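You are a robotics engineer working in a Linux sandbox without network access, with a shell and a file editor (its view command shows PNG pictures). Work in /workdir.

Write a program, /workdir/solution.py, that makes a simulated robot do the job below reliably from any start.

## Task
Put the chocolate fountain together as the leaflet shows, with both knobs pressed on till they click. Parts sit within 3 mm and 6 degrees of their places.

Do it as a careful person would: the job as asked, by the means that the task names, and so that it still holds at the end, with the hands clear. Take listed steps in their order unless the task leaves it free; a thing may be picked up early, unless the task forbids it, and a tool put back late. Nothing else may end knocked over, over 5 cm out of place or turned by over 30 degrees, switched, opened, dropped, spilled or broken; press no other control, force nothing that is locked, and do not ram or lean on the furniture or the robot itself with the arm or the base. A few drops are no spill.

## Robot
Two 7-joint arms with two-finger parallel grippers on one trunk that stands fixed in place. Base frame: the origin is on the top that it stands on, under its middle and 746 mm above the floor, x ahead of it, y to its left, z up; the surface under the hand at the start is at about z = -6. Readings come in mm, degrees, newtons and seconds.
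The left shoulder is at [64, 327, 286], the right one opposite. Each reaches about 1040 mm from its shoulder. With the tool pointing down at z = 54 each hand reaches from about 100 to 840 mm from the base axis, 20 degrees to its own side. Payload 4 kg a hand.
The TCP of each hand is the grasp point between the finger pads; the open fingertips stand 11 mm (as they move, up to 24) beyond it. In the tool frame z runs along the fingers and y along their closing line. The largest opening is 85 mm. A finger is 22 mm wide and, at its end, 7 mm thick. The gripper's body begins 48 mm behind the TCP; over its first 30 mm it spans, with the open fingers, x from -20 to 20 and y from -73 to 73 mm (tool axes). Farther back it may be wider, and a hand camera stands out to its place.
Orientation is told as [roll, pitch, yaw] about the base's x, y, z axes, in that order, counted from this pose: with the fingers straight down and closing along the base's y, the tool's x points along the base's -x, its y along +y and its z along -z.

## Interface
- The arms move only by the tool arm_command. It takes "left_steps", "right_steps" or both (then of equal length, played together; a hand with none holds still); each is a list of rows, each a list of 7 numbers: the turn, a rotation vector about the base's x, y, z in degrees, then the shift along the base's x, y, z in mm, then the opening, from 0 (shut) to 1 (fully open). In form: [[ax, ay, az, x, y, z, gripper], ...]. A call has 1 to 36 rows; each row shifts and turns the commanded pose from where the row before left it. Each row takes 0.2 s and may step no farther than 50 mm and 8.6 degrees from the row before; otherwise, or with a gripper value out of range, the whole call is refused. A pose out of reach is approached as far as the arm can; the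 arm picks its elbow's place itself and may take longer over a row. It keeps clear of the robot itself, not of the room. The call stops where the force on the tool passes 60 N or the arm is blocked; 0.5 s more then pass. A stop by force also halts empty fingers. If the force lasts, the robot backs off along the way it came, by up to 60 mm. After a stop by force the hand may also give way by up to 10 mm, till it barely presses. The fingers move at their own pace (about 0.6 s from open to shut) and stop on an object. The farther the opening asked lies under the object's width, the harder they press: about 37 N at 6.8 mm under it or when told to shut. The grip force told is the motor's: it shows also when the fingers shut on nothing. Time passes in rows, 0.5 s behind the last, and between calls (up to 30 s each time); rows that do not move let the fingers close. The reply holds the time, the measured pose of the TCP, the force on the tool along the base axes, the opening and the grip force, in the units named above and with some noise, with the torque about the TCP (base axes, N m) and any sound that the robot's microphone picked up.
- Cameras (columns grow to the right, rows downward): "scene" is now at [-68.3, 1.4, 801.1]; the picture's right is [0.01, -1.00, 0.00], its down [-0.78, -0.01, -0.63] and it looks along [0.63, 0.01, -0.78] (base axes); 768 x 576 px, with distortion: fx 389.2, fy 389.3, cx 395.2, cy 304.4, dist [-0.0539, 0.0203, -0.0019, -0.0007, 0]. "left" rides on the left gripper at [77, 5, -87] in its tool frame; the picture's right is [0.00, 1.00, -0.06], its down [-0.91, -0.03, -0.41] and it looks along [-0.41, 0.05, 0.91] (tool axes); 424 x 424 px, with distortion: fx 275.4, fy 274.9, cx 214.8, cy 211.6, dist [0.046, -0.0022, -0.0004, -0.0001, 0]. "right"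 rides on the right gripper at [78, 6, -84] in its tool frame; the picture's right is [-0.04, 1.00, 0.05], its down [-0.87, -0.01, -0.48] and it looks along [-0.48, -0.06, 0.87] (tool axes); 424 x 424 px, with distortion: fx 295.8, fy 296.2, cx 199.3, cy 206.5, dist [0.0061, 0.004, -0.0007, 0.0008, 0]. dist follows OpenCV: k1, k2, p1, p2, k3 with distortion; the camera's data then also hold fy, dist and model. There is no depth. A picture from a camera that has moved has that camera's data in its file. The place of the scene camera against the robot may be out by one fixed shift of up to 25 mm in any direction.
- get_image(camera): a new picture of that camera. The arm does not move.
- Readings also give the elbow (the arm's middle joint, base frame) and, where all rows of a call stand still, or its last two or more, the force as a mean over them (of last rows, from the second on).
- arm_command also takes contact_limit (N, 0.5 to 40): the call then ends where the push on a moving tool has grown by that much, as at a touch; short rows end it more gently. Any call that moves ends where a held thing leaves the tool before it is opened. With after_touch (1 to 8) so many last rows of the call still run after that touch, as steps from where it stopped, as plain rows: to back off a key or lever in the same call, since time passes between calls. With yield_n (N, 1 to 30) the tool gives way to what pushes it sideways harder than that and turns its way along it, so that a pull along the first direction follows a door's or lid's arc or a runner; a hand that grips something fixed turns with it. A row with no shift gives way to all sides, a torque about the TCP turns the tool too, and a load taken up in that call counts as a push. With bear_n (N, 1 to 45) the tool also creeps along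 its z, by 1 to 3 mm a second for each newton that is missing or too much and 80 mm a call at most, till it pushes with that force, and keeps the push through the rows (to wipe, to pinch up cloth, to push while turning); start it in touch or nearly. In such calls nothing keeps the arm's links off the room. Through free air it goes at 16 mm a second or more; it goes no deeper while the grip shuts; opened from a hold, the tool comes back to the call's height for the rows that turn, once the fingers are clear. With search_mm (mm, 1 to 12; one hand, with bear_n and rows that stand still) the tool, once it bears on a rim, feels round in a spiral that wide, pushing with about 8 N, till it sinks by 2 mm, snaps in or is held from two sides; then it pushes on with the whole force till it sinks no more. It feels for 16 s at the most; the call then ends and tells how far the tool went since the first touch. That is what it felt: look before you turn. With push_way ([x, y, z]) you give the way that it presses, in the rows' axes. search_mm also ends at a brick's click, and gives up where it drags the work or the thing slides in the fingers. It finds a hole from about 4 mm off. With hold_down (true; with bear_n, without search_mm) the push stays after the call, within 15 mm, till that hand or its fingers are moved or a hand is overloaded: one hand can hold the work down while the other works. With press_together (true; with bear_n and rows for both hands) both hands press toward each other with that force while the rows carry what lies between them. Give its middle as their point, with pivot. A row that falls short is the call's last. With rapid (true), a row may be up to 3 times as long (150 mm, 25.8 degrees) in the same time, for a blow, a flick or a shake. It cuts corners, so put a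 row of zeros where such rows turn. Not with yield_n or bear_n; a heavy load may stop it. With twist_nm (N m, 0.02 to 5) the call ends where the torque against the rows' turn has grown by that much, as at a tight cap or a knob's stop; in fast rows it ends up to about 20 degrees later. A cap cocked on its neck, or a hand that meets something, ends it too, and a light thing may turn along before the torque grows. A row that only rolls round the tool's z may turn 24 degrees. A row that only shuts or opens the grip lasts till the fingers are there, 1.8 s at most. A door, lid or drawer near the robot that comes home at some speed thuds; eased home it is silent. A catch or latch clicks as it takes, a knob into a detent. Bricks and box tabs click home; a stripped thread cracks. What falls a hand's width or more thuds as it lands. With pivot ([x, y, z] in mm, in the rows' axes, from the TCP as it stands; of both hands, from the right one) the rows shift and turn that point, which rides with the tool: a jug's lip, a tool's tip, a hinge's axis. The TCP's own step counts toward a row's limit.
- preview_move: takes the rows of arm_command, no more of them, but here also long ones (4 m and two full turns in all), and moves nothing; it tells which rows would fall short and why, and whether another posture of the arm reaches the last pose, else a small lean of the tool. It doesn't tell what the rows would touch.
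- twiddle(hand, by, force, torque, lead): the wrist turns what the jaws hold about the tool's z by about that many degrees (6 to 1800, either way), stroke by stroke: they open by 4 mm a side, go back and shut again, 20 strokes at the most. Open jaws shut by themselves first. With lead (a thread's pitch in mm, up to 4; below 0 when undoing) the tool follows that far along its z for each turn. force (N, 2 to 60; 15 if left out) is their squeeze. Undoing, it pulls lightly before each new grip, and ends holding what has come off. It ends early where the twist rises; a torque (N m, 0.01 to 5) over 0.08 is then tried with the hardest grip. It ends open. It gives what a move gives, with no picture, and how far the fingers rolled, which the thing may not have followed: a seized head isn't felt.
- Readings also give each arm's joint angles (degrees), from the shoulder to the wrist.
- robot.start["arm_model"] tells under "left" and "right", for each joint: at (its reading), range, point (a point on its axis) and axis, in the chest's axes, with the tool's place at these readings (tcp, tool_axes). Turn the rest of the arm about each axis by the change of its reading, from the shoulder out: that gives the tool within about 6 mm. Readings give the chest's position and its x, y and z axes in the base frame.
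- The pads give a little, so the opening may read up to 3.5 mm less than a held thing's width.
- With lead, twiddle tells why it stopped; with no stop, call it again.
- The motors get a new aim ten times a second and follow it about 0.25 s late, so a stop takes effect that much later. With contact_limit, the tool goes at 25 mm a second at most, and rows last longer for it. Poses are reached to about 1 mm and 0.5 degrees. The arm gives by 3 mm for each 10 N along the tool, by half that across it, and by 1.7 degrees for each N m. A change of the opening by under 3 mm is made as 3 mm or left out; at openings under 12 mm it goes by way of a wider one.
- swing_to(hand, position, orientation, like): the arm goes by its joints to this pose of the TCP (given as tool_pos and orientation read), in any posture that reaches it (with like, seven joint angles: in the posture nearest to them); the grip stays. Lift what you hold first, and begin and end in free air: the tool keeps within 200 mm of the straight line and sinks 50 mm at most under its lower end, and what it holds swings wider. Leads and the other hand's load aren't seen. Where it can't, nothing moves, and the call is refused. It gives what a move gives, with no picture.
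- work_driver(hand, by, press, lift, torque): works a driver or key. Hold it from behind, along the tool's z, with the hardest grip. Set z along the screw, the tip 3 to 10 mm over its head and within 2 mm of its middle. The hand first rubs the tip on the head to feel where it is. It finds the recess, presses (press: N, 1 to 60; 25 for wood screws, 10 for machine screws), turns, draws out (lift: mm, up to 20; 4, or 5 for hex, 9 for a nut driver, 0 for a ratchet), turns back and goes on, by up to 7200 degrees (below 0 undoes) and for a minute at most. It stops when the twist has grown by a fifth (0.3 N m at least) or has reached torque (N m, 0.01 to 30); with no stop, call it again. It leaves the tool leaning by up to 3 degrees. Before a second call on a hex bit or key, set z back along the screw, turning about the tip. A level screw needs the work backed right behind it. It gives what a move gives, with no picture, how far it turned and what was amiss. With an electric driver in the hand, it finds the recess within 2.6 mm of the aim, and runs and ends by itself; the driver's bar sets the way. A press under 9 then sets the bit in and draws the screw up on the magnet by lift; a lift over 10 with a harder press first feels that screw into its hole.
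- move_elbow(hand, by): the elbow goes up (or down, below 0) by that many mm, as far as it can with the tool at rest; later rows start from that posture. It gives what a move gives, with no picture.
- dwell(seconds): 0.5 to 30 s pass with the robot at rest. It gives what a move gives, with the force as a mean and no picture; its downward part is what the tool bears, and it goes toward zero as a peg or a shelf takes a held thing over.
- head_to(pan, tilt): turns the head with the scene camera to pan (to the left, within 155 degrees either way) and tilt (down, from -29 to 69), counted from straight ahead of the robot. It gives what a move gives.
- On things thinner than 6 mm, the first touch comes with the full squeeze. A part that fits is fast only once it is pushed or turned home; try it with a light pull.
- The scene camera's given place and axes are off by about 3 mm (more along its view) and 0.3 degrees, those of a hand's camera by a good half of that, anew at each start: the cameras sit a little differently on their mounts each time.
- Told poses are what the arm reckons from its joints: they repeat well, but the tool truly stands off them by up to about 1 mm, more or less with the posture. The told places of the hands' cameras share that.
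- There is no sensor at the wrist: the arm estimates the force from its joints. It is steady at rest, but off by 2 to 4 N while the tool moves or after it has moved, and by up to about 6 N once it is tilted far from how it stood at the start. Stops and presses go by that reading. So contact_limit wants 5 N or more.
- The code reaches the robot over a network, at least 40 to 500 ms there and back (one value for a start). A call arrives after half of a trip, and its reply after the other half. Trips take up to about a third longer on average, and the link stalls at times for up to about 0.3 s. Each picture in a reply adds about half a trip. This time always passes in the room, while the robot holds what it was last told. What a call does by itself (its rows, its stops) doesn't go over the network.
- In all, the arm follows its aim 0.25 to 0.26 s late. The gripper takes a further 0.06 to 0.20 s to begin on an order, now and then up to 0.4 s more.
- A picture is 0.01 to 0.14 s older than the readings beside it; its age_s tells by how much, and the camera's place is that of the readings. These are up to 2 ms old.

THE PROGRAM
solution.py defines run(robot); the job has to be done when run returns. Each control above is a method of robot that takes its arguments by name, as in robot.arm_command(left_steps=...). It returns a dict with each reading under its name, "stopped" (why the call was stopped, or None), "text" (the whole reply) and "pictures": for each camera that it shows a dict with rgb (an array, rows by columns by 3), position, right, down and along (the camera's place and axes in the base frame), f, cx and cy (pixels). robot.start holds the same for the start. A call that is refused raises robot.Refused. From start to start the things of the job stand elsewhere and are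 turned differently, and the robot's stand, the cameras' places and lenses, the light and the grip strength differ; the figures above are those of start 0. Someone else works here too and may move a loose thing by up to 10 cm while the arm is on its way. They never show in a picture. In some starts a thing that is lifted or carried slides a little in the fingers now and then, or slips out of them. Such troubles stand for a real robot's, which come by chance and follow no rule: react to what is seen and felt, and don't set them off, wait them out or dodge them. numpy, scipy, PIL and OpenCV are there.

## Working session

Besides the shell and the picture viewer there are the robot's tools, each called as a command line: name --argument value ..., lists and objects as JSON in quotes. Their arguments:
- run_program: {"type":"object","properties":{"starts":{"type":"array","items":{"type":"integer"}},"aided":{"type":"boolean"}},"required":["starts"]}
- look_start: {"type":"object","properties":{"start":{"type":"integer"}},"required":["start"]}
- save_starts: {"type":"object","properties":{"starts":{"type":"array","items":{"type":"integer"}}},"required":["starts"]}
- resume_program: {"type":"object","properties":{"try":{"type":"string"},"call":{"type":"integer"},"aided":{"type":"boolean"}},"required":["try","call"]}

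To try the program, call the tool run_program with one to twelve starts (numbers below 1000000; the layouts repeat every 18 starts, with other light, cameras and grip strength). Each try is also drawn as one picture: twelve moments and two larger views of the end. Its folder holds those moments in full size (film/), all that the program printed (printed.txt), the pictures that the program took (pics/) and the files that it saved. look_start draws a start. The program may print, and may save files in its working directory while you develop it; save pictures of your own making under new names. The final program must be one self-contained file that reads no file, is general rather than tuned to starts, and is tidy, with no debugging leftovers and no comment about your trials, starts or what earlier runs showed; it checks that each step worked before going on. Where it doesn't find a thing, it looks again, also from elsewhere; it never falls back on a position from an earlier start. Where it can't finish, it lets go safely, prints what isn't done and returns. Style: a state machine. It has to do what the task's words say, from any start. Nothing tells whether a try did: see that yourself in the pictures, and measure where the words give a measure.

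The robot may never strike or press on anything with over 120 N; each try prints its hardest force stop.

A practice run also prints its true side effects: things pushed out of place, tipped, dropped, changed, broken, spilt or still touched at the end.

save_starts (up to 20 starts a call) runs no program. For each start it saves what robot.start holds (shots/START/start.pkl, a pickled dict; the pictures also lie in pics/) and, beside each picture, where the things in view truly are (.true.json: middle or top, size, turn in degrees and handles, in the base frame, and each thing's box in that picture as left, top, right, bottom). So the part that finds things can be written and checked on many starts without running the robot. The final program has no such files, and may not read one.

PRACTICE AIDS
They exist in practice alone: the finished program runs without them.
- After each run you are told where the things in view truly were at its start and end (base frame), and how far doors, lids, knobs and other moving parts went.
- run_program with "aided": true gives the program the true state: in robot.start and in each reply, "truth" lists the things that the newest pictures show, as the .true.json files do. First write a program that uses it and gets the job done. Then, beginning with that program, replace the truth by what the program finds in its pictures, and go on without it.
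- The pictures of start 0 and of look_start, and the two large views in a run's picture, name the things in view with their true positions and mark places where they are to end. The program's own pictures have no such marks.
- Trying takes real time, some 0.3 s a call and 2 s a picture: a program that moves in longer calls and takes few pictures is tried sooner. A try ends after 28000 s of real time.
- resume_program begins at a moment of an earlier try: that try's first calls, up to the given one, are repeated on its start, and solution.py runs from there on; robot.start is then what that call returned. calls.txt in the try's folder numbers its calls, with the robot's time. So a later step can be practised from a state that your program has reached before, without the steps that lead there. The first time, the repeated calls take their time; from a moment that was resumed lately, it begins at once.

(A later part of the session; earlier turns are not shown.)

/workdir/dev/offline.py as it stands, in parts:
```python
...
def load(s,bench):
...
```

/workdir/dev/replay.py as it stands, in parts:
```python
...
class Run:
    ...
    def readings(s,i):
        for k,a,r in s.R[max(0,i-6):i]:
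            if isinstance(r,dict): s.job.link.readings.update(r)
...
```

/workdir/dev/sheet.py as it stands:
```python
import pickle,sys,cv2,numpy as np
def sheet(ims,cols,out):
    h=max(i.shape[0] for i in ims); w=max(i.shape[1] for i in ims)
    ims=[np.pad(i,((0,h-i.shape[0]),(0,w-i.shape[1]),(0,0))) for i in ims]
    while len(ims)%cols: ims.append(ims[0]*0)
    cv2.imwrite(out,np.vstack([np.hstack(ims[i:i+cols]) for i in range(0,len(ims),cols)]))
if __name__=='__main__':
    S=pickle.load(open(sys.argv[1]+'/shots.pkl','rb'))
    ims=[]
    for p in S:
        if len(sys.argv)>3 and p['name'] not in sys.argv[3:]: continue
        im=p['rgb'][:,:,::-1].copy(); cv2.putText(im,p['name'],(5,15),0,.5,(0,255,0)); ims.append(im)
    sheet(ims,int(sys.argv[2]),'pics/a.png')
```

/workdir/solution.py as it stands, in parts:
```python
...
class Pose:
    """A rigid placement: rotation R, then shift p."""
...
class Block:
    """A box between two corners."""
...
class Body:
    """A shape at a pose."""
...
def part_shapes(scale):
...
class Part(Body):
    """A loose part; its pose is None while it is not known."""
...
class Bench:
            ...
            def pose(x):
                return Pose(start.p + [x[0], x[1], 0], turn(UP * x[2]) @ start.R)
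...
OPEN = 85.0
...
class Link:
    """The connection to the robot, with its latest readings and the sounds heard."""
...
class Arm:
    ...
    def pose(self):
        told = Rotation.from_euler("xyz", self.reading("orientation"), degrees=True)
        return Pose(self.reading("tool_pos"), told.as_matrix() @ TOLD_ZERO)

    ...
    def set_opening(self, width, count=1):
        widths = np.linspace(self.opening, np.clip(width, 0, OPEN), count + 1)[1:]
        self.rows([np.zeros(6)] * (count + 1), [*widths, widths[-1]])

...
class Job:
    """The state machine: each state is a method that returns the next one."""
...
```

```bash
cd /workdir; cat src/h_job.py
```

```text
# ------------------------------------------------------------------- the job

PATIENCE = 10
NUDGES = [np.zeros(3), np.zeros(3), *(1.4 * heading(a) for a in (0, 180, 90, 270))]
PRESSES = (14, 19, 24, 29, 34, 39, 45, 45)


class Job:
    """The state machine: each state is a method that returns the next one."""

    def __init__(self, robot):
        self.link = Link(robot)
        self.arms = [Arm(self.link, name) for name in ("left", "right")]
        self.bench = Bench()
        self.rng = np.random.default_rng(0)
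        self.todo = list(STEPS)
        self.arm, self.watchers = self.arms[0], []
        self.part = self.plan = self.target = self.place = None
        self.unseen = [Body(Block((200, -900, -50), (1200, 900, 290)), Pose())]
        self.scene_view = self.last_seen = self.trouble = None
        self.shift, self.grip_width, self.snags = np.zeros(3), 0.0, []
        self.setbacks = self.searches = self.carries = self.blocks = 0

    def run(self):
        state = self.overview
        while state:
            try:
                state = state()
            except (Setback, ValueError) as setback:
                self.trouble, self.setbacks = setback, self.setbacks + 1
                state = [self.recover, self.let_go, self.report][np.clip(self.setbacks - PATIENCE - 3, 0, 2)]

    # --- helpers

    @property
    def step(self):
        return self.todo[0]

    @property
    def seat(self):
        _, seat, rims, top = self.step
        top, *rims = (np.array([top, *rims]) - seat[2]) * self.bench.scale
        return Target(Pose(self.bench.at(seat)), top + HOVER, rims)

    @property
    def clicked(self):
        return bool(self.link.sounds) and self.link.sounds[-1] != "pop"

    @property
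    def width(self):
        return self.plan.pick.width

    def lift(self, part):
        """How far a part must go straight up to be free."""
        offset = part.pose.p - self.seat.pose.p
        return max(LIFT, self.seat.rise - offset[2]) if norm(offset[:2]) < 25 else LIFT

    def other(self, arm):
        return self.arms[arm is self.arms[0]]

    def obstacles(self, arm):
        other = self.other(arm)
        known = self.bench.things() + self.bench.ground() if self.bench.fountain else []
        return [MAST, *other.bodies(other.joints), *self.unseen, *known]

    def scene(self, arm, part):
        """What the hand must keep away from at a part, and what its fingers may come close to."""
        bench, other = self.bench, self.other(arm)
        loose = [body for body in bench.loose() if body is not part]
        return ([MAST, *other.bodies(other.rest), *self.snags, *bench.leaflet, *loose],
                bench.ground() + bench.base() + bench.tower())

    def targets(self, part, direct=True):
        """Where a part may go: its seat, else a free spot on the board, to be taken anew there.

        If it cannot be stood up there, it is laid on its side or aslant so that it tips upright, else upside down.
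        """
        bench, shape = self.bench, part.shape
        if direct:
            yield self.seat
        spots = bench.on_board(grid((-60, 101), (-340, 361), 20))
        room = gaps(as_balls(spots + 20 * UP, shape.radius + 15)[:, None], bench.things(part) + self.snags)
        spots = spots[peaks((room + self.rng.uniform(0, 15, len(room))) * (room > 0), spots, 4, 80)]
        for tilt, step in ((0, 360), (90 if shape.can_lie else 55, 45), (180, 360)):
            for axes, middles in zip(*bench.resting(shape, spots, [tilt], step)):
                yield from (Target(centred(shape, middle, axes).pose, LIFT, []) for middle in middles)

    def travel(self, arm, goal):
        if not arm.travel(goal, self.obstacles(arm)):
            raise Setback(f"there is no clear way for the {arm.name} arm")

    def park(self, arm):
        """Takes an arm to its rest; if there is no way, the other one first."""
        if not arm.resting and not arm.travel(arm.rest, self.obstacles(arm)):
            self.travel(self.other(arm), self.other(arm).rest)
            self.travel(arm, arm.rest)

    def picture(self, name):
        picture = self.link.call("get_image", camera=name)["pictures"][name]
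        blockers = [body for arm in self.arms
                    for body in (arm.hand_bodies(arm.pose) if arm.name == name else arm.bodies(arm.joints))]
        return View(picture, name, self.bench.mounts, blockers)

    def aim_camera(self, arm, points, earlier, distances, tilts, extra=()):
        """Brings the arm's camera to where it adds most to earlier views of the points; tells whether it could."""
        obstacles, hiders = [*self.obstacles(arm), *extra], [*self.bench.things(), *extra]
        free = (posture for posture in vantages(arm, points, earlier, distances, tilts, hiders, self.rng)
                if gaps(arm.balls(posture[None]), obstacles)[0] > 18)
        return any(arm.travel(posture, obstacles, ROOMS[:1]) for posture in itertools.islice(free, 4))

    def look_at(self, arm, points, views, distances):
        """A list with one new view of the points by the arm's camera; empty if the arm can get none."""
        self.arm = arm
        earlier = [(view.shows(points, self.bench.things()), unit(view.camera.p - points)) for view in views]
        return [self.picture(arm.name)] if self.aim_camera(arm, points, earlier, distances, (-15, 65)) else []

    def look_at_fountain(self, part):
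        """Views by the working and the watching hand, each laid on the fountain so that its camera's errors cancel."""
        views = [self.picture(arm.name) for arm in (self.arm, *self.watchers)]
        if self.bench.follow_base(views, [part]):
            raise Setback("the fountain's base has been moved")
        views[0].shift = self.shift
        for view, spread in zip(views, [(0.5, 0.5, 0.3), (1.5, 1.5, 1)]):
            self.bench.register(view, self.seat.pose.p, [part], spread)
        self.shift = views[0].shift
        log("shifts", *[view.shift for view in views], angle_between(views[0].camera.p - part.middle, views[-1].camera.p - part.middle), quiet=True)
        return views

    def look_at_part(self):
        """Measures the chosen part anew from where the hand is; gives the pose in which to grip it."""
        part, pick = self.part, self.plan.pick
        self.bench.relocate(part, [self.picture(self.arm.name)])
        if not part.pose:
            raise Setback(f"the {part.kind} is not where it was")
        if angle_between(part.pose.axis, pick.pose.axis) > 25:
            raise Setback(f"the {part.kind} lies another way round")
        return Pose(part.pose.p, turn_onto(pick.pose.axis, part.pose.axis) @ pick.pose.R) @ self.plan.grip

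    def tool_over_target(self, height):
        """The tool's pose that holds the part squarely at a height over its target."""
        held, target = self.arm.held.pose, self.target.pose
        foot = target.p - self.shift + NUDGES[self.blocks] + UP * height
        return Pose(foot, turn_onto(held.axis, target.axis) @ held.R) @ self.arm.load.pose.inverse()

    def height_over_target(self):
        return (self.arm.held.pose.p + self.shift - self.target.pose.p)[2]

    def engaged(self):
        """Whether the part is so far down that it may be let go."""
        return self.height_over_target() < min(self.target.rims, default=30) - 3.5

    # --- states

    def overview(self):
        """Clears the head camera's view, and finds the fountain's base and the leaflet roughly."""
        bench = self.bench
        for arm in self.arms:
            if arm.pose.p[2] < 365:
                arm.glide(arm.pose.moved(UP * (370 - arm.pose.p[2])))
        for arm in self.arms:
            self.park(arm)
        bench.mounts["scene"] = Pose()
        for pan, tilt in np.roll([(0, 52), (-15, 48), (15, 48), (0, 40)], -self.setbacks, axis=0).tolist():
            self.link.call("head_to", pan=pan, tilt=tilt)
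            view = self.picture("scene")
            found = find_fountain([view], grid((300, 850), (-350, 350), 5, 8), range(-90, 90, 3))
            leaflet = found and find_leaflet(view, found[0], found[0].p[2] - 14)
            if leaflet:
                bench.fountain, bench.board, bench.scale = found[0], *found
                bench.leaflet, self.scene_view = leaflet, view
                self.unseen = [Body(Block((-220, -500, -50), (270, 520, 170)), bench.fountain)]
                return self.survey
        raise Setback("the fountain's base and its leaflet are not in sight")

    def survey(self):
        """Looks at the base and the board with both hands, measures them, and finds the parts."""
        bench, scene = self.bench, self.scene_view
        base = bench.at([*circle((0, 0, 90), 95)[::3], *DISCS, (0, 0, 92)]) + UP
        board = bench.at(grid((-200, 250), (-440, 470), 40, 15))
        close, wide = [], []
        for arm in self.arms:
            own = []
            for distances in ((300, 340), (230, 280), (230, 280)):
                own += self.look_at(arm, base, own, distances)
            close += own
            half = board[arm.side * bench.fountain.local(board)[:, 1] > -40]
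            for _ in range(4):
                wide += self.look_at(arm, half, close + wide, (310, 420))
            self.park(arm)
        rough, yaw = bench.fountain, round(bearing(bench.fountain.R[:, 0]))
        places = np.concatenate([grid((-40, 40), (-40, 40), 3, z) + rough.p * [1, 1, 0] for z in (-8, 0, 8, 16, 24)])
        found = find_fountain(close[::2], places, range(yaw - 8, yaw + 9))
        if not found:
            raise Setback("the hands' cameras do not show the fountain's base")
        bench.fountain, bench.board, bench.scale = found[0], *found
        bench.mounts["scene"] = Pose((bench.fountain.p - rough.p) @ scene.told.R)
        views = [scene, *close, *wide]
        bench.calibrate(views, (9, 6, 4.5, 3, 2.25, 1.5))
        bench.leaflet = find_leaflet(scene, bench.fountain, bench.at(BOARD[0])[2]) or bench.leaflet
        bench.learn_tints(views)
        bench.parts = [Part(kind, shape) for kind, shape in part_shapes(bench.scale).items()
                       for step in STEPS if step.kind == kind]
        bench.take_stock(views, bench.at(grid((-240, 280), (-500, 520), 3.5)))
        bench.calibrate(views, (2.25, 1.5, 1.5))
        self.unseen, self.searches = [], 1
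        return self.choose

    def choose(self):
        """Counts a step as done once its part sits; else picks the part, the hand and the grip for it."""
        if not self.todo:
            return self.finish
        if self.clicked and "knob" in self.step.kind:
            return self.advance
        bench = self.bench
        ready = [part for part in bench.loose() if part.kind == self.step.kind]
        for part in ready:
            if sits(part, self.seat):
                self.part = part
                return self.press if "knob" in part.kind else self.advance
        if self.setbacks >= PATIENCE:
            return self.finish
        if bench.lost() and self.searches < (2 if ready else 5):
            return self.search
        if not ready:
            self.trouble = f"the {self.step.kind} is nowhere to be seen, or cannot be taken"
            return self.finish
        for target in self.targets(ready[0]):
            plans = [plan_move(arm, part, self.lift(part), target, bench.scale, self.scene(arm, part))
                     for arm in self.arms for part in ready]
            self.plan = min(filter(None, plans), key=lambda plan: plan.cost, default=None)
            if self.plan:
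                self.arm, self.part, self.last_seen = self.plan.arm, self.plan.part, self.plan.part.middle
                return self.reach
        self.snags, self.last_seen, ready[0].pose = [], ready[0].middle, None
        raise Setback(f"there is no way to take the {self.step.kind}")

    def search(self):
        """Looks again for the lost parts: first where one was last, then all round."""
        bench, seat = self.bench, self.seat
        tallest = max(2 * part.shape.reach if part.kind == "auger" else 70 for part in bench.lost())
        self.unseen = [Body(Block((-300, -600, -50), (350, 620, tallest)), bench.board)]
        if self.searches == 0 and self.last_seen is not None:
            arms, looks = [self.arm], 3
            points, places = (self.last_seen + grid((-150, 151), (-150, 151), step) for step in (25, 3))
        else:
            arms, looks = self.arms, 5
            points, places = (bench.on_board(grid((-330, 350), (-600, 620), step)) for step in (45, 3.5))
        self.searches += 1
        points[:, 2] = bench.floor(points) + 15
        views = []
        for arm in arms:
            self.park(self.other(arm))
            if norm((points - seat.pose.p)[:, :2]).min() < 40:
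                for _ in range(2):
                    views += self.look_at(arm, np.array(circle(seat.pose.p + 20 * UP, 35)), views, (220, 280))
            for _ in range(looks):
                views += self.look_at(arm, points, views, (280, 380))
            self.park(arm)
        bench.follow_base(views, [])
        bench.take_stock([self.picture("scene"), *views], places, self.seat, self.step.kind)
        self.unseen = []
        return self.choose

    def reach(self):
        """Brings the open hand before the part."""
        self.park(self.other(self.arm))
        self.travel(self.arm, self.plan.pick.postures[0])
        return self.grasp

    def grasp(self):
        """Closes in on the part, looking at it on the way, grips it and lifts it."""
        arm, part, width = self.arm, self.part, self.width
        tool = self.look_at_part()
        arm.set_opening(width + SLACK)
        for distance in (35, 0):
            if not arm.glide(tool.moved(-distance * tool.axis), 20, touch=7):
                self.snags += [Body(pad, arm.pose.moved(3 * tool.axis)) for pad in finger_blocks(arm.width)[:2]]
                part.pose = None
                raise Setback(f"the hand met something on its way to the {part.kind}")
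            tool = self.look_at_part()
        if part.kind == "seal ring":
            arm.glide(tool.moved(-(1 + 0.5 * min(self.setbacks, 3)) * part.pose.axis), 10)
            arm.set_opening(width - RING_SQUEEZE, 8)
            arm.least_width = 0.0
        else:
            arm.glide(tool, 10)
            arm.set_opening(width - SQUEEZE)
            arm.least_width = width - 0.8 * SQUEEZE
        log("grasp", width, arm.width, arm.reading("finger_force"))
        lifted, pose, part.pose = tool.moved(UP * self.lift(part)), part.pose, None
        if not arm.least_width < arm.width < width + 3:
            raise Setback(f"the fingers have not closed on the {part.kind}")
        arm.load = Body(part.shape, (tool if part.kind == "seal ring" else arm.pose).inverse() @ pose)
        self.searches, self.carries, self.snags, self.grip_width = 0, 0, [], arm.width
        self.link.sounds.clear()
        arm.glide(lifted, 25, touch=15)
        return self.carry

    def carry(self):
        """Takes the part over its seat, or over a free spot if it cannot be seated with this grip."""
        arm, part = self.arm, self.part
        self.park(self.other(arm))
        self.carries, self.blocks, self.shift, self.watchers = self.carries + 1, 0, np.zeros(3), []
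        direct = self.carries <= 3 and self.setbacks < PATIENCE and arm.width > self.grip_width - 2
        for self.target in self.targets(part, direct):
            self.place = nearest_passage(arm, passages(arm, self.target.pose, arm.load.pose.inverse(),
                                                       lambda _: self.target.rise * UP, backward, self.width,
                                                       self.scene(arm, part)))
            if self.place:
                log("carry", self.target.pose.p, self.place.cost)
                self.travel(arm, self.place.postures[0])
                return self.watch if self.target.rims else self.align
        raise Setback(f"there is no way to set the {part.kind} down")

    def watch(self):
        """Brings the idle hand to where it sees the held part and its target from another side."""
        arm, idle, shape, (pose, rise, _) = self.arm, self.other(self.arm), self.part.shape, self.target
        skin = shape.skin(12)
        points = np.concatenate([arm.held.pose(skin), pose(skin)])
        work = [body for joints in self.place.postures[[0, 2, 3]] for body in arm.bodies(joints)]
        self.unseen = [Body(shape.filled, pose.moved(UP * height)) for height in np.linspace(0, rise, 5)]
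        own = [(True, unit((arm.pose @ arm.camera).p - arm.held.middle))] * 2
        if any(self.aim_camera(idle, points, own, distances, (15, 88), work) for distances in ((220, 290), (290, 400))):
            self.watchers = [idle]
        self.unseen = []
        return self.align

    def align(self):
        """Measures how the part sits in the fingers, and where it is against the fountain."""
        arm, kind = self.arm, self.part.kind
        views = self.look_at_fountain(arm.held)
        tool = arm.pose.moved(self.shift)
        expected = Body(self.part.shape, tool @ arm.load.pose)
        if kind == "seal ring":
            seen = self.bench.locate_held_ring(views[0], expected, tool, arm.width)
            if not seen:
                arm.load = None
        else:
            seen = abs(arm.width - self.grip_width) < 2 and self.bench.locate_held(kind, views, expected, tool)
        if seen:
            arm.load.pose = tool.inverse() @ seen.pose
        elif self.target.rims or not arm.load:
            raise Setback(f"the {kind} does not show between the pads")
        return self.lower

    def lower(self):
        """Lowers the part to just above the next rim, or gently past it, or onto its seat."""
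        arm, height, ring = self.arm, self.height_over_target(), self.part.kind == "seal ring"
        rim = max((rim for rim in self.target.rims if rim < height + 1), default=None)
        if rim is None:
            stages, then = [(3, 12), (1.5 if ring else -8, 4)], self.release
        elif height > rim + 9:
            stages, then = [(rim + 5, 25)], self.align
        elif ring and arm.opening < self.width - RING_SQUEEZE / 2:
            stages, then = [(rim + 1, 8)], self.ease
        else:
            stages, then = [(rim - 4, 5)], self.lower
        for goal, speed in [(height, 15), *stages]:
            if not arm.glide(self.tool_over_target(goal), speed, touch=6):
                log("touch", self.height_over_target(), goal, arm.reading("contact_force"))
                return self.release if self.engaged() else self.feel if "knob" in self.part.kind else self.retry
        return then

    def feel(self):
        """Feels with the knob's hole for the shaft that it has come down on."""
        self.arm.hold(5, bear_n=8, search_mm=4, push_way=[0, 0, -1])
        self.arm.aim = self.arm.pose
        log("feel", self.height_over_target())
        return self.release if self.engaged() else self.retry

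    def ease(self):
        """Lets the ring spring back far enough to pass over the boss."""
        self.arm.set_opening(self.width - RING_SQUEEZE / 2 + 0.5)
        return self.lower

    def retry(self):
        """Lifts a part that has caught on something, to aim it anew."""
        if self.blocks + 1 == len(NUDGES):
            raise Setback(f"the {self.part.kind} does not go down")
        self.blocks += 1
        self.arm.glide(self.arm.aim.moved(7 * UP), 15)
        return self.align

    def release(self):
        """Opens the fingers, with the ring's at an even height, and draws the hand back."""
        arm, part = self.arm, self.part
        log("release", self.height_over_target(), arm.reading("contact_force"))
        part.pose, self.last_seen, arm.load = arm.held.pose, arm.held.middle, None
        if part.kind == "seal ring":
            widths = np.linspace(arm.opening, OPEN, 7)
            arm.rows([np.r_[0, 0, 0, -change * arm.aim.axis] for change in np.diff(tip_reach(widths))], widths[1:])
        else:
            arm.set_opening(self.width + SLACK, 1 if self.target.rims else 9)
        arm.glide(arm.aim.moved(backward(arm.aim)), 50)
        arm.set_opening(OPEN)
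        if not self.target.rims:
            raise Setback(f"the {part.kind} had to be set aside")
        return self.verify

    def verify(self):
        """Sees whether the part has come to rest on its seat."""
        part = self.part
        released, part.pose = Body(part.shape, part.pose), None
        self.bench.locate_over(part, self.look_at_fountain(released), self.seat)
        if not (part.pose and sits(part, self.seat)):
            part.pose = None
            raise Setback(f"the {part.kind} does not sit in its place")
        return self.choose

    def press(self):
        """Presses the knob with the shut fingertips, harder and harder till it clicks."""
        knob = self.part
        tips = Pose(UP * (knob.shape.height + tip_reach(0)), tool_axes(0, 0))
        for arm in (self.arm, self.other(self.arm)):
            way = nearest_passage(arm, passages(arm, self.seat.pose, tips, backward, backward, 0, self.scene(arm, knob)))
            if way:
                break
        else:
            raise Setback(f"there is no way to press the {knob.kind}")
        self.arm, (above, _, touching, _) = arm, way.path
        self.park(self.other(arm))
        arm.set_opening(0)
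        self.travel(arm, way.postures[0])
        if arm.glide(touching.moved(5 * UP), 25, touch=7) and not arm.glide(touching.moved(-5 * UP), 5, touch=6):
            for force in PRESSES:
                if not self.clicked:
                    arm.hold(7, bear_n=force)
                    log("press", force, arm.pose.p - touching.p, arm.reading("contact_force"))
        arm.glide(above, 50)
        arm.glide(Pose(arm.aim.p + above.p - arm.pose.p, above.R), 50)
        arm.set_opening(OPEN)
        if not self.clicked:
            knob.pose = None
            raise Setback(f"the {knob.kind} has not clicked")
        return self.advance

    def advance(self):
        """Goes on to the leaflet's next step."""
        self.part.pose, self.part.seated = self.part.pose or self.seat.pose, True
        self.todo.pop(0)
        self.link.sounds.clear()
        self.setbacks, self.searches, self.last_seen = 0, 0, None
        for arm in self.arms:
            arm.shunned.clear()
        return self.choose

    def recover(self):
        """Gets the hand clear after a setback, and goes on from what is known."""
        arm = self.arm
        for either in self.arms:
            either.shunned.append(either.goal)
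        if self.bench.parts:
            self.unseen = []
        if arm.load:
            arm.hold(1)
            if norm((arm.held.pose.p - self.seat.pose.p)[:2]) < 25:
                rise = self.seat.rise - (arm.held.pose.p - self.seat.pose.p)[2]
                if rise > 2 and not arm.glide(arm.aim.moved(rise * UP), 25, touch=15):
                    return self.release
            return self.carry
        if arm.loss is not None:
            self.last_seen, arm.loss = arm.loss, None
        if self.plan and arm.opening < self.width:
            arm.set_opening(self.width + SLACK)
        hand = hand_balls(round(OPEN))
        poses = [arm.aim.moved(shift) for shift in (0, backward(arm.aim))]
        here, back = gaps(np.array([np.c_[pose(hand[:, :3]), hand[:, 3]] for pose in poses]), self.obstacles(arm))
        if back > min(here, 10):
            arm.glide(poses[1], 25, touch=15)
        arm.set_opening(OPEN)
        return self.choose if self.bench.parts else self.overview if self.setbacks < 4 else self.finish

    def let_go(self):
        """Gives up: sets what the hand still holds down right where it is."""
        arm = self.arm
        if arm.load:
            arm.load = None
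            arm.glide(arm.aim.moved(UP * (self.bench.on_board(BOARD[0])[2] - arm.aim.p[2])), 20, touch=7)
            arm.set_opening(self.width + SLACK, 9)
            arm.glide(arm.aim.moved(backward(arm.aim)), 25, touch=15)
        return self.finish

    def finish(self):
        """Takes both hands away from the work."""
        for arm in self.arms:
            self.park(arm)
        return self.report

    def report(self):
        if self.todo:
            print(f"Not done: {', '.join(step.kind for step in self.todo)} ({self.trouble}).")
        else:
            print("The fountain is put together, and both knobs have clicked.")


def run(robot):
    Job(robot).run()
```

```bash
cd /workdir; cp -r src src_018; cat src/*.py dev/debug.py > solution.py; python3 -c "import ast;ast.parse(open('solution.py').read())"; ls runs | tail -8; grep -v '^q' runs/017_start82/log.txt | head -60; sed -n 170,182p runs/017_start82/calls.txt | cut -c1-160
```

```text
016_start77
016_start78
017_start79
017_start80
017_start81
017_start82
017_start83
017_start84
[53] SURVEY [ 532.13 -118.01    9.8 ] 96.05 cpu 51.27 lost []
[53] == plan seal ring left [554. 242.  13.] tilt 0 az -30 cost 0.15 1.01 cpu 0.28 clock 143.80
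[55] look 0.75 [-0.96 -0.71  0.01] 0.00 [0.75 0.7 ]
[58] look 0.73 [-0.53 -0.2   0.  ] 0.00 [0.73 0.68]
[60] look 0.65 [-0.19  0.19  0.  ] 0.00 [0.65 0.6 ]
[62] grasp 44.18 34.60 0.5
[63] DROPTEST plan {4: 60.0, 8: 0.0, 3: 80.0}
[63] carry [ 532.13 -118.01   67.43] 0.23
[72] held ring 1.00 -0.50
[76] held ring 1.00 0.50
[84] release 1.60 [-0.1 -1.   1.4]
[89] over seal ring 2 [0.69 0.69 0.23 0.69] [1.89 1.14 0.11] 1.21
[89] == plan auger right [445. 132.  86.] tilt 0 az 270 cost 0.16 1.11 cpu 0.26 clock 234.10
[96] look 0.39 [1.6  0.64 0.01] 0.00 [0.39 0.33]
[99] look 0.41 [-0.03 -0.02 -0.  ] 0.00 [0.41 0.36]
[101] look 0.39 [ 0.16 -0.41 -0.  ] 0.00 [0.39 0.34]
[103] grasp 19.79 20.10 41.7
[104] carry [ 532.13 -118.01   82.8 ] 0.29
[110] held 2 [0.35 0.33 0.24 0.28 0.18] [-1.1  -0.53 -0.04] [-0.32 -0.09 -0.  ]
[114] held 2 [0.35 0.32 0.28 0.29 0.2 ] [ 0.67 -0.25  0.47] [ 0.05 -0.1   0.  ]
[119] touch -0.65 -8 [-0.3  0.   2.2]
[119] release -0.65 [-0.3  0.   2.2]
[124] over auger 2 [0.29 0.25 0.27 0.35 0.33 0.26 0.16 0.32 0.2  0.14 0.14 0.19 0.29] [ 0.22  0.4  -0.71] 0.18
[124] == plan tube left [670. 187.  40.] tilt 60 az -90 cost 0.41 3.63 cpu 7.22 clock 296.30
[127] look 0.60 [-1.23 -0.09  0.01] 0.00 [0.6  0.55]
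[130] look 0.54 [-0.34  0.23  0.  ] 0.00 [0.54 0.49]
[132] look 0.50 [-0.16  0.13  0.  ] 0.00 [0.5  0.45]
[134] grasp 29.20 29.70 42.9
[135] carry [ 532.13 -118.01   74.16] 0.58
[141] held 2 [0.46 0.44 0.44 0.43 0.43] [0.08 0.24 0.04] [-0.05  0.24 -0.08]
[145] held 2 [0.48 0.45 0.45 0.45 0.33] [ 0.39 -0.3  -0.32] [-0.18 -0.47 -0.3 ]
[151] held 2 [0.42 0.39 0.38 0.27 0.39] [-1.78 -0.1   1.15] [0.04 0.15 0.07]
[156] touch -1.68 -8 [-1.2 -4.2 -0.3]
[156] release -1.68 [-1.2 -4.2 -0.3]
[161] over tube 2 [0.43 0.43 0.24 0.43] [-0.62 -0.58 -0.11] 0.46
[161] == plan large tier right [ 473. -316.   28.] tilt 60 az 110 cost 0.67 4.35 cpu 1.95 clock 373.10
[164] look 0.69 [-0.3  -1.4   0.01] 0.00 [0.69 0.64]
[167] look 0.63 [-0.23  0.03  0.  ] 0.00 [0.63 0.58]
[169] look 0.62 [-0.13 -0.13  0.  ] 0.00 [0.62 0.57]
[171] grasp 44.18 43.90 42.1
[172] carry [ 532.13 -118.01   89.52] 0.53
[174] DROPTEST large tier [ 480.4 -177.5  360.6] [-51.73 -59.49 271.08]
[175]    HEARD thud
[177] SETBACK in carry the part has left the right hand
[194] over large tier 6 [ 0.07  0.09  0.02 -0.01] [-0.14  0.99 81.83] 2.34
[194] SEARCH [ 532.13 -118.01    9.8 ] 96.05 cpu 6.74 lost []
[194] SETBACK in choose there is no way to take the large tier
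[257] over large tier 15 [0.08 0.09 0.04 0.  ] [-0.17  1.2  89.2 ] 1.64
[257] SEARCH [ 532.13 -118.01    9.8 ] 96.05 cpu 21.43 lost []
[257] SETBACK in choose there is no way to take the large tier
[313] over large tier 15 [0.08 0.07 0.02 0.01] [ 0.12  0.21 -0.73] 2.22
[313] SEARCH [ 532.13 -118.01    9.8 ] 96.05 cpu 18.00 lost []
[313] SETBACK in choose there is no way to take the large tier
[367] over large tier 15 [0.09 0.03 0.03 0.01] [ 0.35  0.28 -0.12] 3.33
[367] SEARCH [ 532.13 -118.01    9.8 ] 96.05 cpu 65.95 lost []
[367] == plan large tier left [667.  28.  58.] tilt 60 az 25 cost 0.56 4.28 cpu 1.01 clock 897.00
[370] look 0.08 [-1.27 -0.17  0.06] 3.30 [0.08 0.05]
[370] SETBACK in grasp the large tier is not where it was
[428] over large tier 15 [0.11 0.08 0.03 0.02] [ 0.7   0.2  -0.94] 4.36
[428] SEARCH [ 532.13 -118.01    9.8 ] 96.05 cpu 21.03 lost []
170 395.6 s arm_command
171 397.1 s arm_command
172 400.1 s arm_command
173 401.4 s swing_to
174 404.0 s swing_to
175 405.7 s arm_command
176 407.4 s arm_command
177 408.3 s arm_command
178 409.9 s arm_command
179 413.6 s arm_command
180 415.1 s arm_command
181 418.2 s swing_to
182 418.4 s get_image
```

```bash
cd /workdir; ls dev; cat dev/searches.py; cat dev/lib.py | head -60; cat dev/drop.py
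```

```text
collect.py
debug.py
drop.py
ed.py
events.py
exp.py
final.py
kin0.py
lib.py
marks.py
mini.py
offline.py
prof.py
rec.py
rect.py
replay.py
ring.py
searches.py
sheet.py
sum.sh
touches.py
exec(open('/workdir/dev/replay.py').read())
from multiprocessing import Pool
OUT=[]
def log(*a,quiet=False): OUT.append(a)
def one(job):
    name,i=job; r=Run(name); P_=r.pics('search'); allp=sorted(r.S); k=allp.index(i); own=[i]
    while allp[k-1] in P_ and 'scene' not in r.R[allp[k-1]-1][2]['pictures']: k-=1; own.append(allp[k])
    j=r.at(i); vs=[r.view(n) for n in own]; b=j.bench; lost=b.lost()
    if not lost: return f'{name} {i} nothing lost'
    kind=lost[0].kind; known=[p.middle for p in b.parts if p.pose and p.kind==kind]
    T=[t for n in own for t in r.R[n-1][2].get('truth') or [] if t['name']==NAMES.get(kind,kind) and all(norm(t['centre']-m)>15 for m in known)]
    t=T[0] if T else None
    if len(own)>7 or not t:
        if len(sys.argv)<3: return f'{name} {i} wide {kind} {t and t["centre"]}'
        places=b.on_board(grid((-330, 350), (-600, 620), 3.5))
    else: places=np.array(t['centre'])+[31.3,-22.1,0]+grid((-150,151),(-150,151),3)
    OUT.clear(); t0=time.process_time(); b.take_stock(vs,places,j.seat,j.step.kind); p=lost[0]
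    return f"{name[:3]}/{name[9:]} {i} {kind} n={len(vs)} {[round(float(o[3]),2) for o in OUT if o[0]=='locate']} "+(f"err {norm(p.middle-t['centre']) if t else -1:.1f} tilt {angle_between(p.pose.axis,UP):.0f}" if p.pose else 'LOST')+f" true {t and (t['centre'],t.get('tilt'))} cpu {time.process_time()-t0:.0f}"
jobs=[(os.path.basename(d),int(l[1:l.index(']')])) for d in sorted(glob.glob('/workdir/runs/'+sys.argv[1])) for l in open(d+'/log.txt') if ' SEARCH ' in l]
with Pool(2) as p:
    for o in p.map(one,jobs,1): print(o)
import pickle,sys,glob,json,time,os
os.environ['OPENBLAS_NUM_THREADS']='1'
sys.path.insert(0,'/workdir/dev')
from sheet import sheet
for f in sorted(glob.glob('/workdir/src/*.py')): exec(compile(open(f).read(),f,'exec'))
np.set_printoptions(precision=2,suppress=True,linewidth=170)
def draw(v,bodies,k=2,others=()):
    im=cv2.resize(v.rgb[:,:,::-1].clip(0,255).astype(np.uint8),None,fx=k,fy=k)
    for b in bodies:
        for u in v.trace(b,[o for o in [*bodies,*others] if o is not b and not isinstance(o.shape,Wire)])[1]: cv2.circle(im,(int((u[0]+.5)*k),int((u[1]+.5)*k)),0 if k<2 else 1,(0,255,0),-1)
    return im


_carry=Job.carry; _align=Job.align; _arrive=Arm.arrive; _sw=Arm.swing; _D={}
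def _drop(arm):
    w=arm.opening; r=arm.link.robot; log('DROPTEST',_J[0].part.kind,arm.pose.p,arm.pose.p-_J[0].seat.pose.p)
    r.arm_command(**{arm.name+'_steps':[[0,0,0,0,0,0,min(85,arm.width+14)/85]]*3}); r.arm_command(**{arm.name+'_steps':[[0,0,0,0,0,0,w/85]]*2})
def carry(self):
    if not _D:
        g=np.random.default_rng(int(abs(self.link.robot.start['pictures']['scene']['f'])*1000)); _D['steps']={int(s):float(g.choice([0,40,60,80,110,140])) for s in g.choice(11,3,replace=False)}; log('DROPTEST plan',_D['steps'])
    _D['at']=_D['steps'].pop(11-len(self.todo),None)
    return _carry(self)
def align(self):
    if _D.get('at') is not None: _D['at']=None; _drop(self.arm)
    return _align(self)
def swing(self,start,end):
    if _D.get('at') and self.load:
        way=np.linspace(start,end,60); near=norm((self.forward(way)[2]-_J[0].seat.pose.p)[:,:2])<_D['at']
        if near.any() and 0<near.argmax()<58:
            _D['at']=None; _sw(self,start,way[near.argmax()]); _drop(self); self.hold(1); start=way[near.argmax()]
    return _sw(self,start,end)
Job.carry=carry; Job.align=align; Arm.swing=swing
```

```bash
cd /workdir; cat dev/replay.py; cat > dev/mkresume.py <<'EOF'
import sys,pickle,base64,glob
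run,call=sys.argv[1],int(sys.argv[2])
S=pickle.load(open(f'/workdir/runs/{run}/snap.pkl','rb'))
start,R=pickle.load(open(f'/workdir/runs/{run}/rec.pkl','rb'))
k=max(i for i in S if i<=call)
import numpy as np
def plain(x):
    if isinstance(x,np.ndarray): return x.tolist()
    if isinstance(x,np.generic): return x.item()
    if isinstance(x,dict): return {a:plain(b) for a,b in x.items()}
    if isinstance(x,(list,tuple)): return [plain(b) for b in x]
    return x
extra={n:plain(start[n]) for n in start if n in('arm_model','chest position','chest axes')}
src=''.join(open(f).read() for f in sorted(glob.glob('/workdir/src/*.py')))+open('/workdir/dev/debug.py').read()
src+=f'''
_S={plain(S[k])!r}
_X={extra!r}
def _P(p): return None if p is None else Pose(p[0],np.array(p[1]))
_init=Link.__init__
def _li(self,robot):
    _init(self,robot)
    for k,v in _X.items(): self.readings.setdefault(k,v)
    self.readings.setdefault('pictures',{{}})
Link.__init__=_li
def overview(self):
    b=self.bench; b.fountain=b.board=_P(_S['fountain']); b.scale=_S['scale']; b.mounts.update({{k:_P(v) for k,v in _S['mounts'].items()}})
    b.board_tints={{k:np.array(v) for k,v in _S['tints'].items()}}; b.leaflet=[Body(Block(l,h),_P(p)) for l,h,p in _S['leaflet']]
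    sh=part_shapes(b.scale)
    for k,p,s in _S['parts']:
        q=Part(k,sh[k]); q.pose=_P(p); q.seated=s; b.parts.append(q)
    self.todo=self.todo[11-_S['todo']:]; self.unseen=[]; self.arm=self.arms[_S['arm']=='right']
    held=b.parts[_S['part']]; held.pose=None; self.last_seen=self.arm.pose.p
    for a in self.arms: a.opening=a.width; a.set_opening(OPEN)
    _J[:]=[self,'overview']
    return self.choose
Job.overview=overview
'''
open('/workdir/solution.py','w').write(src)
print(k,S[k]['state'],S[k]['todo'])
EOF
python3 dev/mkresume.py 017_start82 177
```

```text
exec(open('/workdir/dev/lib.py').read())
VERB=[False]
def log(*a,quiet=False):
    if VERB[0]: print('   ',*[round(x,2) if isinstance(x,float) else x for x in a])
NAMES={'tube':'tower tube','large tier':'large fountain tier','medium tier':'medium fountain tier','small tier':'small fountain tier','crown':'fountain crown'}
P=lambda t: None if t is None else Pose(*t)
class Run:
    def __init__(s,name):
        s.name=name; s.start,s.R=pickle.load(open(f'/workdir/runs/{name}/rec.pkl','rb')); s.S=pickle.load(open(f'/workdir/runs/{name}/snap.pkl','rb'))
        s.job=Job(type('R',(),{'start':s.start})); s.shapes=None
    def readings(s,i):
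        for k,a,r in s.R[max(0,i-6):i]:
            if isinstance(r,dict): s.job.link.readings.update(r)
    def at(s,i):
        j=s.job; b=j.bench; S=s.S[i]; s.readings(i)
        b.board=P(S["fountain"]); b.fountain,b.scale,b.board_tints=P(S['fountain']),S['scale'],S['tints']; b.mounts.update({k:P(v) for k,v in S['mounts'].items()})
        b.leaflet=[Body(Block(l,h),P(p)) for l,h,p in S['leaflet']]
        if S['parts']: s.shapes=s.shapes or part_shapes(b.scale)
        b.parts=[]
        for k,p,se in S['parts']:
            q=Part(k,s.shapes[k]); q.pose,q.seated=P(p),se; b.parts.append(q)
        j.arm=j.arms[S['arm']=='right']; j.part=None if S['part'] is None else b.parts[S['part']]; j.todo=STEPS[len(STEPS)-S['todo']:]; j.shift=S['shift']; j.unseen=[]
        for a in j.arms: a.load=None; a.aim=a.pose
        if S['load']: j.arm.load=Body(j.part.shape,P(S['load']))
        return j
    def view(s,i):
        j=s.job; s.readings(i); (n,p),=s.R[i-1][2]['pictures'].items(); p=dict(p,rgb=cv2.imdecode(p['rgb'],1))
        return View(p,n,j.bench.mounts,[b for a in j.arms for b in (a.hand_bodies(a.pose) if a.name==n else a.bodies(a.joints))])
    def truth(s,i,kind,near):
        T=[t for k,a,r in s.R[max(0,i-2):i][::-1] if isinstance(r,dict) for t in r.get('truth') or [] if t['name']==NAMES.get(kind,kind)]
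        return min(T,key=lambda t:round(norm(np.array(t['centre'])-near)/30),default=None)
    def pics(s,*states): return [i for i,S in s.S.items() if S['state'] in states]
169 grasp 8
```

resume_program --try "017_start82" --call 177 --aided true

```text
start 82: the program ran to its end; ended at 1327 s after 415 calls; force stops 0; side effects: none; picture: runs/018_start82/film.png
truly, at the start (base frame, mm): seal ring middle [553.0, 242.0, 13.0]; auger middle [445.0, 132.0, 85.0], turned 150.0 degrees; tower tube middle [448.0, 226.0, 39.0], turned 55.0 degrees; large fountain tier middle [472.0, -315.0, 28.0], turned 112.0 degrees; tower tube middle [612.0, 144.0, 39.0], turned -70.0 degrees; medium fountain tier middle [610.0, -486.0, 28.0], turned 54.0 degrees; tower tube middle [669.0, 187.0, 39.0], turned -63.0 degrees; small fountain tier middle [666.0, -306.0, 28.0], turned 152.0 degrees; fountain crown middle [410.0, -473.0, 22.0], turned 28.0 degrees; heat knob middle [697.0, 262.0, 18.0], turned -98.0 degrees; motor knob middle [645.0, 270.0, 18.0], turned -98.0 degrees; chocolate fountain leaflet middle [271.0, -183.0, 126.0], turned 85.0 degrees; chocolate fountain base middle [533.0, -82.0, 53.0], turned 87.0 degrees; fountain work board middle [551.0, -109.0, 10.0], turned 87.0 degrees
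truly, at the end (base frame, mm): tower tube middle [531.0, -117.0, 207.0], turned 25.0 degrees; large fountain tier middle [531.0, -117.0, 107.0], turned 70.0 degrees; medium fountain tier middle [531.0, -117.0, 159.0], turned 44.0 degrees; small fountain tier middle [532.0, -117.0, 211.0], turned 171.0 degrees; fountain crown middle [532.0, -118.0, 242.0], turned 83.0 degrees; heat knob middle [509.0, 18.0, 57.0], turned -130.0 degrees; motor knob middle [567.0, 15.0, 57.0], turned -129.0 degrees; chocolate fountain leaflet middle [268.0, -182.0, 126.0], turned 85.0 degrees
The fountain is put together, and both knobs have clicked.
```

```bash
cd /workdir; grep -v '^q' runs/018_start82/log.txt | head -50
```

```text
[19] over large tier 6 [0.08 0.05 0.04 0.05] [ 0.5   0.74 -0.1 ] 1.72
[19] SEARCH [ 532.13 -118.01    9.8 ] 96.05 cpu 6.63 lost []
[19] == plan large tier right [ 396. -274.   27.] tilt 132 az 209 cost 1.92 7.55 cpu 11.77 clock 441.40
[21] look 0.55 [-0.04  0.47  0.66] 1.08 [0.55 0.51]
[24] look 0.56 [-0.33 -0.02 -0.08] 0.21 [0.56 0.51]
[26] look 0.55 [-0.26  0.04  0.11] 0.17 [0.55 0.41]
[28] grasp 3.84 4.30 43.9
[29] carry [ 543.01 -369.35   63.31] 8.15
[34] held 1 [0.37 0.3  0.28 0.21 0.26] [-0.83  1.1  -2.05] [-2.3   0.11  0.13]
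[37] touch -2.48 -8 [-1.4 -2.   2. ]
[37] release -2.48 [-1.4 -2.   2. ]
[40] SETBACK in release the large tier had to be set aside
[42] == plan large tier right [ 558. -370.   71.] tilt 60 az 12 cost 0.50 4.63 cpu 0.83 clock 513.80
[45] look 0.12 [-0.3   1.02  0.54] 0.73 [0.12 0.07]
[45] SETBACK in grasp the large tier is not where it was
[58] over large tier 4 [ 0.08  0.05 -0.01  0.06] [-0.62  0.77 -0.39] 0.64
[58] SEARCH [ 532.13 -118.01    9.8 ] 96.05 cpu 4.27 lost []
[58] == plan large tier right [ 523. -391.   26.] tilt 115 az 21 cost 2.67 12.20 cpu 10.69 clock 562.10
[60] look 0.54 [-0.06  0.15  0.02] 0.72 [0.54 0.49]
[63] look 0.54 [0.71 0.63 0.43] 0.41 [0.54 0.49]
[65] look 0.51 [-0.56 -0.24 -0.26] 0.26 [0.51 0.46]
[67] grasp 3.84 4.00 43.5
[68] carry [ 527.68 -291.65   63.31] 4.23
[72] SETBACK in align the fountain's base has been moved
[73] carry [ 468.2  -327.12   63.31] 6.64
[75] held 1 [ 0.14 -0.03 -0.07 -0.09 -0.03] [ 0.09 -0.27 -0.72] [ 2.05  1.83 -0.63]
[78] touch 2.86 -8 [ 0.6 -2.7  0.4]
[78] release 2.86 [ 0.6 -2.7  0.4]
[81] SETBACK in release the large tier had to be set aside
[83] == plan large tier right [ 483. -327.   76.] tilt 60 az -18 cost 0.79 4.89 cpu 0.93 clock 632.90
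[86] look 0.10 [-0.42 -0.74  0.55] 2.86 [0.1  0.05]
[86] SETBACK in grasp the large tier is not where it was
[101] over large tier 4 [0.09 0.05 0.04 0.02] [-0.19 -0.54 -0.01] 0.81
[101] SEARCH [ 531.79 -118.12    9.8 ] 96.05 cpu 3.25 lost []
[101] == plan large tier right [ 440. -361.   28.] tilt 60 az 110 cost 0.76 4.49 cpu 1.80 clock 677.00
[103] look 0.69 [ 0.26 -1.45  0.  ] 0.00 [0.69 0.64]
[106] look 0.68 [-0.14 -0.03  0.  ] 0.00 [0.68 0.63]
[108] look 0.65 [-0.29 -0.07  0.  ] 0.00 [0.65 0.6 ]
[110] grasp 44.18 43.90 42.1
[111] carry [ 531.79 -118.12   89.52] 0.53
[118] held 2 [0.62 0.59 0.59 0.59 0.59] [-0.03  0.04  0.09] [ 0.   -0.72  0.01]
[122] held 2 [0.55 0.52 0.52 0.52 0.52] [-0.41 -0.17  0.07] [-0.13  0.13 -0.23]
[127] touch 0.09 -8 [ 1.  -1.1  2.6]
[127] release 0.09 [ 1.  -1.1  2.6]
[132] over large tier 2 [0.64 0.64 0.64 0.64] [ 0.06  0.73 -0.05] 0.44
[132] == plan tube left [614. 144.  40.] tilt 45 az 250 cost 0.32 3.04 cpu 3.09 clock 742.00
[139] look 0.54 [-2.47  0.04  0.  ] 0.00 [0.54 0.49]
[142] look 0.58 [-0.1  -0.24  0.  ] 0.00 [0.58 0.53]
[144] look 0.59 [-0.28 -0.06 -0.  ] 0.00 [0.59 0.53]
[146] grasp 29.20 29.00 41.7
```

View /workdir/runs/018_start82/film.png

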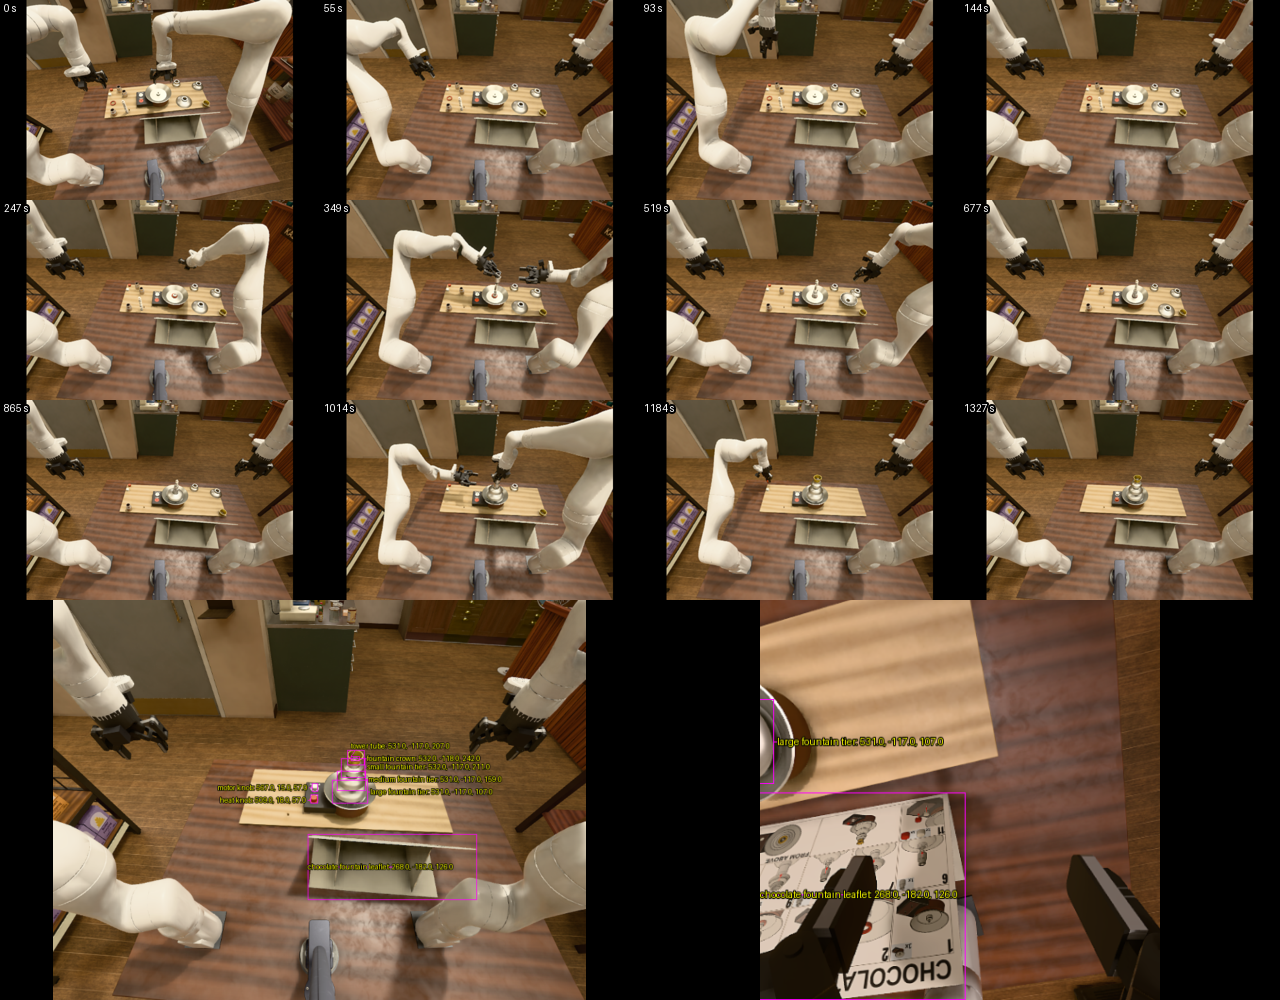

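```bash
cd /workdir; grep -n 'base ' runs/018_start82/log.txt | head -20; cat dev/rec.py; python3 dev/rec.py 018_start82 pics 26-86 6
```

```text
1:q[18] base 0.55 0.63 4.03 [ 0.66 -0.93  0.  ]
19:q[34] base 0.21 0.42 0.39 [ -4.02 -11.38   0.  ]
28:q[57] base 0.43 0.46 1.45 [-1.04 -0.24  0.  ]
42:q[72] base 0.18 0.52 0.68 [-2.   -4.87  0.  ]
43:[72] SETBACK in align the fountain's base has been moved
45:q[75] base 0.41 0.46 0.70 [-1.2  -1.91  0.  ]
54:q[100] base 0.35 0.67 1.61 [1.66 4.75 0.  ]
68:q[118] base 0.58 0.63 0.65 [-0.65  0.82  0.  ]
71:q[122] base 0.52 0.53 0.71 [-0.07 -0.06  0.  ]
76:q[132] base 0.47 0.51 0.98 [ 0.84 -1.48  0.  ]
85:q[152] base 0.32 0.54 0.87 [ 0.93 -2.19  0.  ]
88:q[156] base 0.32 0.52 0.91 [ 0.84 -2.22  0.  ]
91:q[162] base 0.32 0.46 0.96 [ 0.13 -2.01  0.  ]
96:q[172] base 0.36 0.46 1.18 [ 0.62 -1.63  0.  ]
97:[172] SETBACK in verify the fountain's base has been moved
98:q[188] base 0.46 0.60 3.33 [-1.59  1.73  0.  ]
112:q[206] base 0.33 0.54 0.75 [-1.53  2.44  0.  ]
113:[206] SETBACK in align the fountain's base has been moved
115:q[215] base 0.55 0.55 0.66 [ 0.25 -0.16  0.  ]
118:q[219] base 0.45 0.48 0.98 [ 1.6  -1.85  0.  ]
import pickle,sys,glob,cv2,numpy as np
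sys.path.insert(0,'/workdir/dev')
from sheet import sheet
def loadrec(r):
    return pickle.load(open(glob.glob(f'/workdir/runs/{r}/rec.pkl')[0],'rb'))
if __name__=='__main__':
    start,R=loadrec(sys.argv[1]); mode=sys.argv[2]
    if mode=='pics':
        a,b=map(int,sys.argv[3].split('-')) if '-' in sys.argv[3] else (0,9999); only=None if '-' in sys.argv[3] else list(map(int,sys.argv[3].split(',')))
        ims=[]
        for i,(k,_,r) in enumerate(R,1):
            if k=='get_image' and a<=i<=b and (not only or i in only):
                for n,p in r['pictures'].items():
                    im=cv2.imdecode(p['rgb'],1)[:,:,::-1].copy()
                    if n=='scene': im=im[76:500,172:596].copy()
                    if len(sys.argv)>5: im=cv2.resize(im,None,fx=float(sys.argv[5]),fy=float(sys.argv[5]))
                    cv2.putText(im,f'{i}{n[0]}',(5,15),0,.5,(0,255,0)); ims.append(im)
        sheet(ims,int(sys.argv[4]),'/workdir/pics/a.png')
    if mode=='calls':
        a,b=map(int,sys.argv[3].split('-'))
        for i,(k,g,r) in enumerate(R,1):
            if a<=i<=b:
                h=g.get('hand') or g.get('camera') or ('left' if 'left_steps' in g else 'right')
                gg={q:(f'{len(v)}x sum',np.round(np.sum(v,0)[:6],1).tolist(),round(v[-1][6]*85,1)) if 'steps' in q else np.round(v,1).tolist() if isinstance(v,list) else v for q,v in g.items()}
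                print(i,k,gg,'->',r if isinstance(r,str) else (r.get('clock'),r.get(h+'_tool_pos'),r.get(h+'_contact_force'),r.get(h+'_gripper_width'),r.get(h+'_finger_force'),(r['stopped'] or '')[:60],{q:v for q,v in r.items() if q not in start and q not in('stopped','truth') and 'mean' not in q}))
    if mode=='truth':
        last={}
        for i,(k,g,r) in enumerate(R,1):
            for t in (r.get('truth') or []) if isinstance(r,dict) else []:
                key=(t['name'],tuple(t['centre']),t.get('tilt'))
                if key not in last and i>int(sys.argv[3]) and (len(sys.argv)<5 or sys.argv[4] in t['name']): print(i,t['name'],t['centre'],t.get('tilt'),t.get('foot_top_z',t.get('top_z')),{x:t[x] for x in t if x not in ('name','centre','size','yaw','tilt','foot_top_z','box','top_z','corners')} or '')
                last[key]=1
```

```bash
cd /workdir; python3 dev/rec.py 018_start82 truth 0 base | head; python3 - <<'EOF'
import pickle,numpy as np
S=pickle.load(open('/workdir/runs/018_start82/snap.pkl','rb'))
last=None
for i,s in S.items():
    p,R=s['fountain']; k=(tuple(p.round(1)),round(np.degrees(np.arctan2(R[1,0],R[0,0])),2))
    if k!=last: print(i,s['state'],k)
    last=k
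EOF
grep -c SETBACK runs/018_start82/log.txt; grep SETBACK runs/018_start82/log.txt; echo; grep -h "has been moved" runs/01[3-7]*/log.txt | wc -l;  grep "has been moved" runs/01[3-7]*/log.txt
```

```text
1 chocolate fountain base [533.0, -82.0, 53.0] 0 [9.0, 98.0] 
6 search ((np.float64(532.1), np.float64(-118.0), np.float64(9.8)), np.float64(-2.88))
75 align ((np.float64(530.1), np.float64(-122.9), np.float64(9.8)), np.float64(-3.73))
101 search ((np.float64(531.8), np.float64(-118.1), np.float64(9.8)), np.float64(-3.53))
177 search ((np.float64(532.4), np.float64(-119.8), np.float64(9.8)), np.float64(-1.48))
214 align ((np.float64(530.9), np.float64(-117.3), np.float64(9.8)), np.float64(-3.92))
7
[40] SETBACK in release the large tier had to be set aside
[45] SETBACK in grasp the large tier is not where it was
[72] SETBACK in align the fountain's base has been moved
[81] SETBACK in release the large tier had to be set aside
[86] SETBACK in grasp the large tier is not where it was
[172] SETBACK in verify the fountain's base has been moved
[206] SETBACK in align the fountain's base has been moved

5
runs/013_start56/log.txt:[254] SETBACK in align the fountain's base has been moved
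runs/013_start56/log.txt:[329] SETBACK in align the fountain's base has been moved
runs/013_start58/log.txt:[266] SETBACK in align the fountain's base has been moved
runs/013_start58/log.txt:[293] SETBACK in align the fountain's base has been moved
runs/013_start58/log.txt:[360] SETBACK in align the fountain's base has been moved
```

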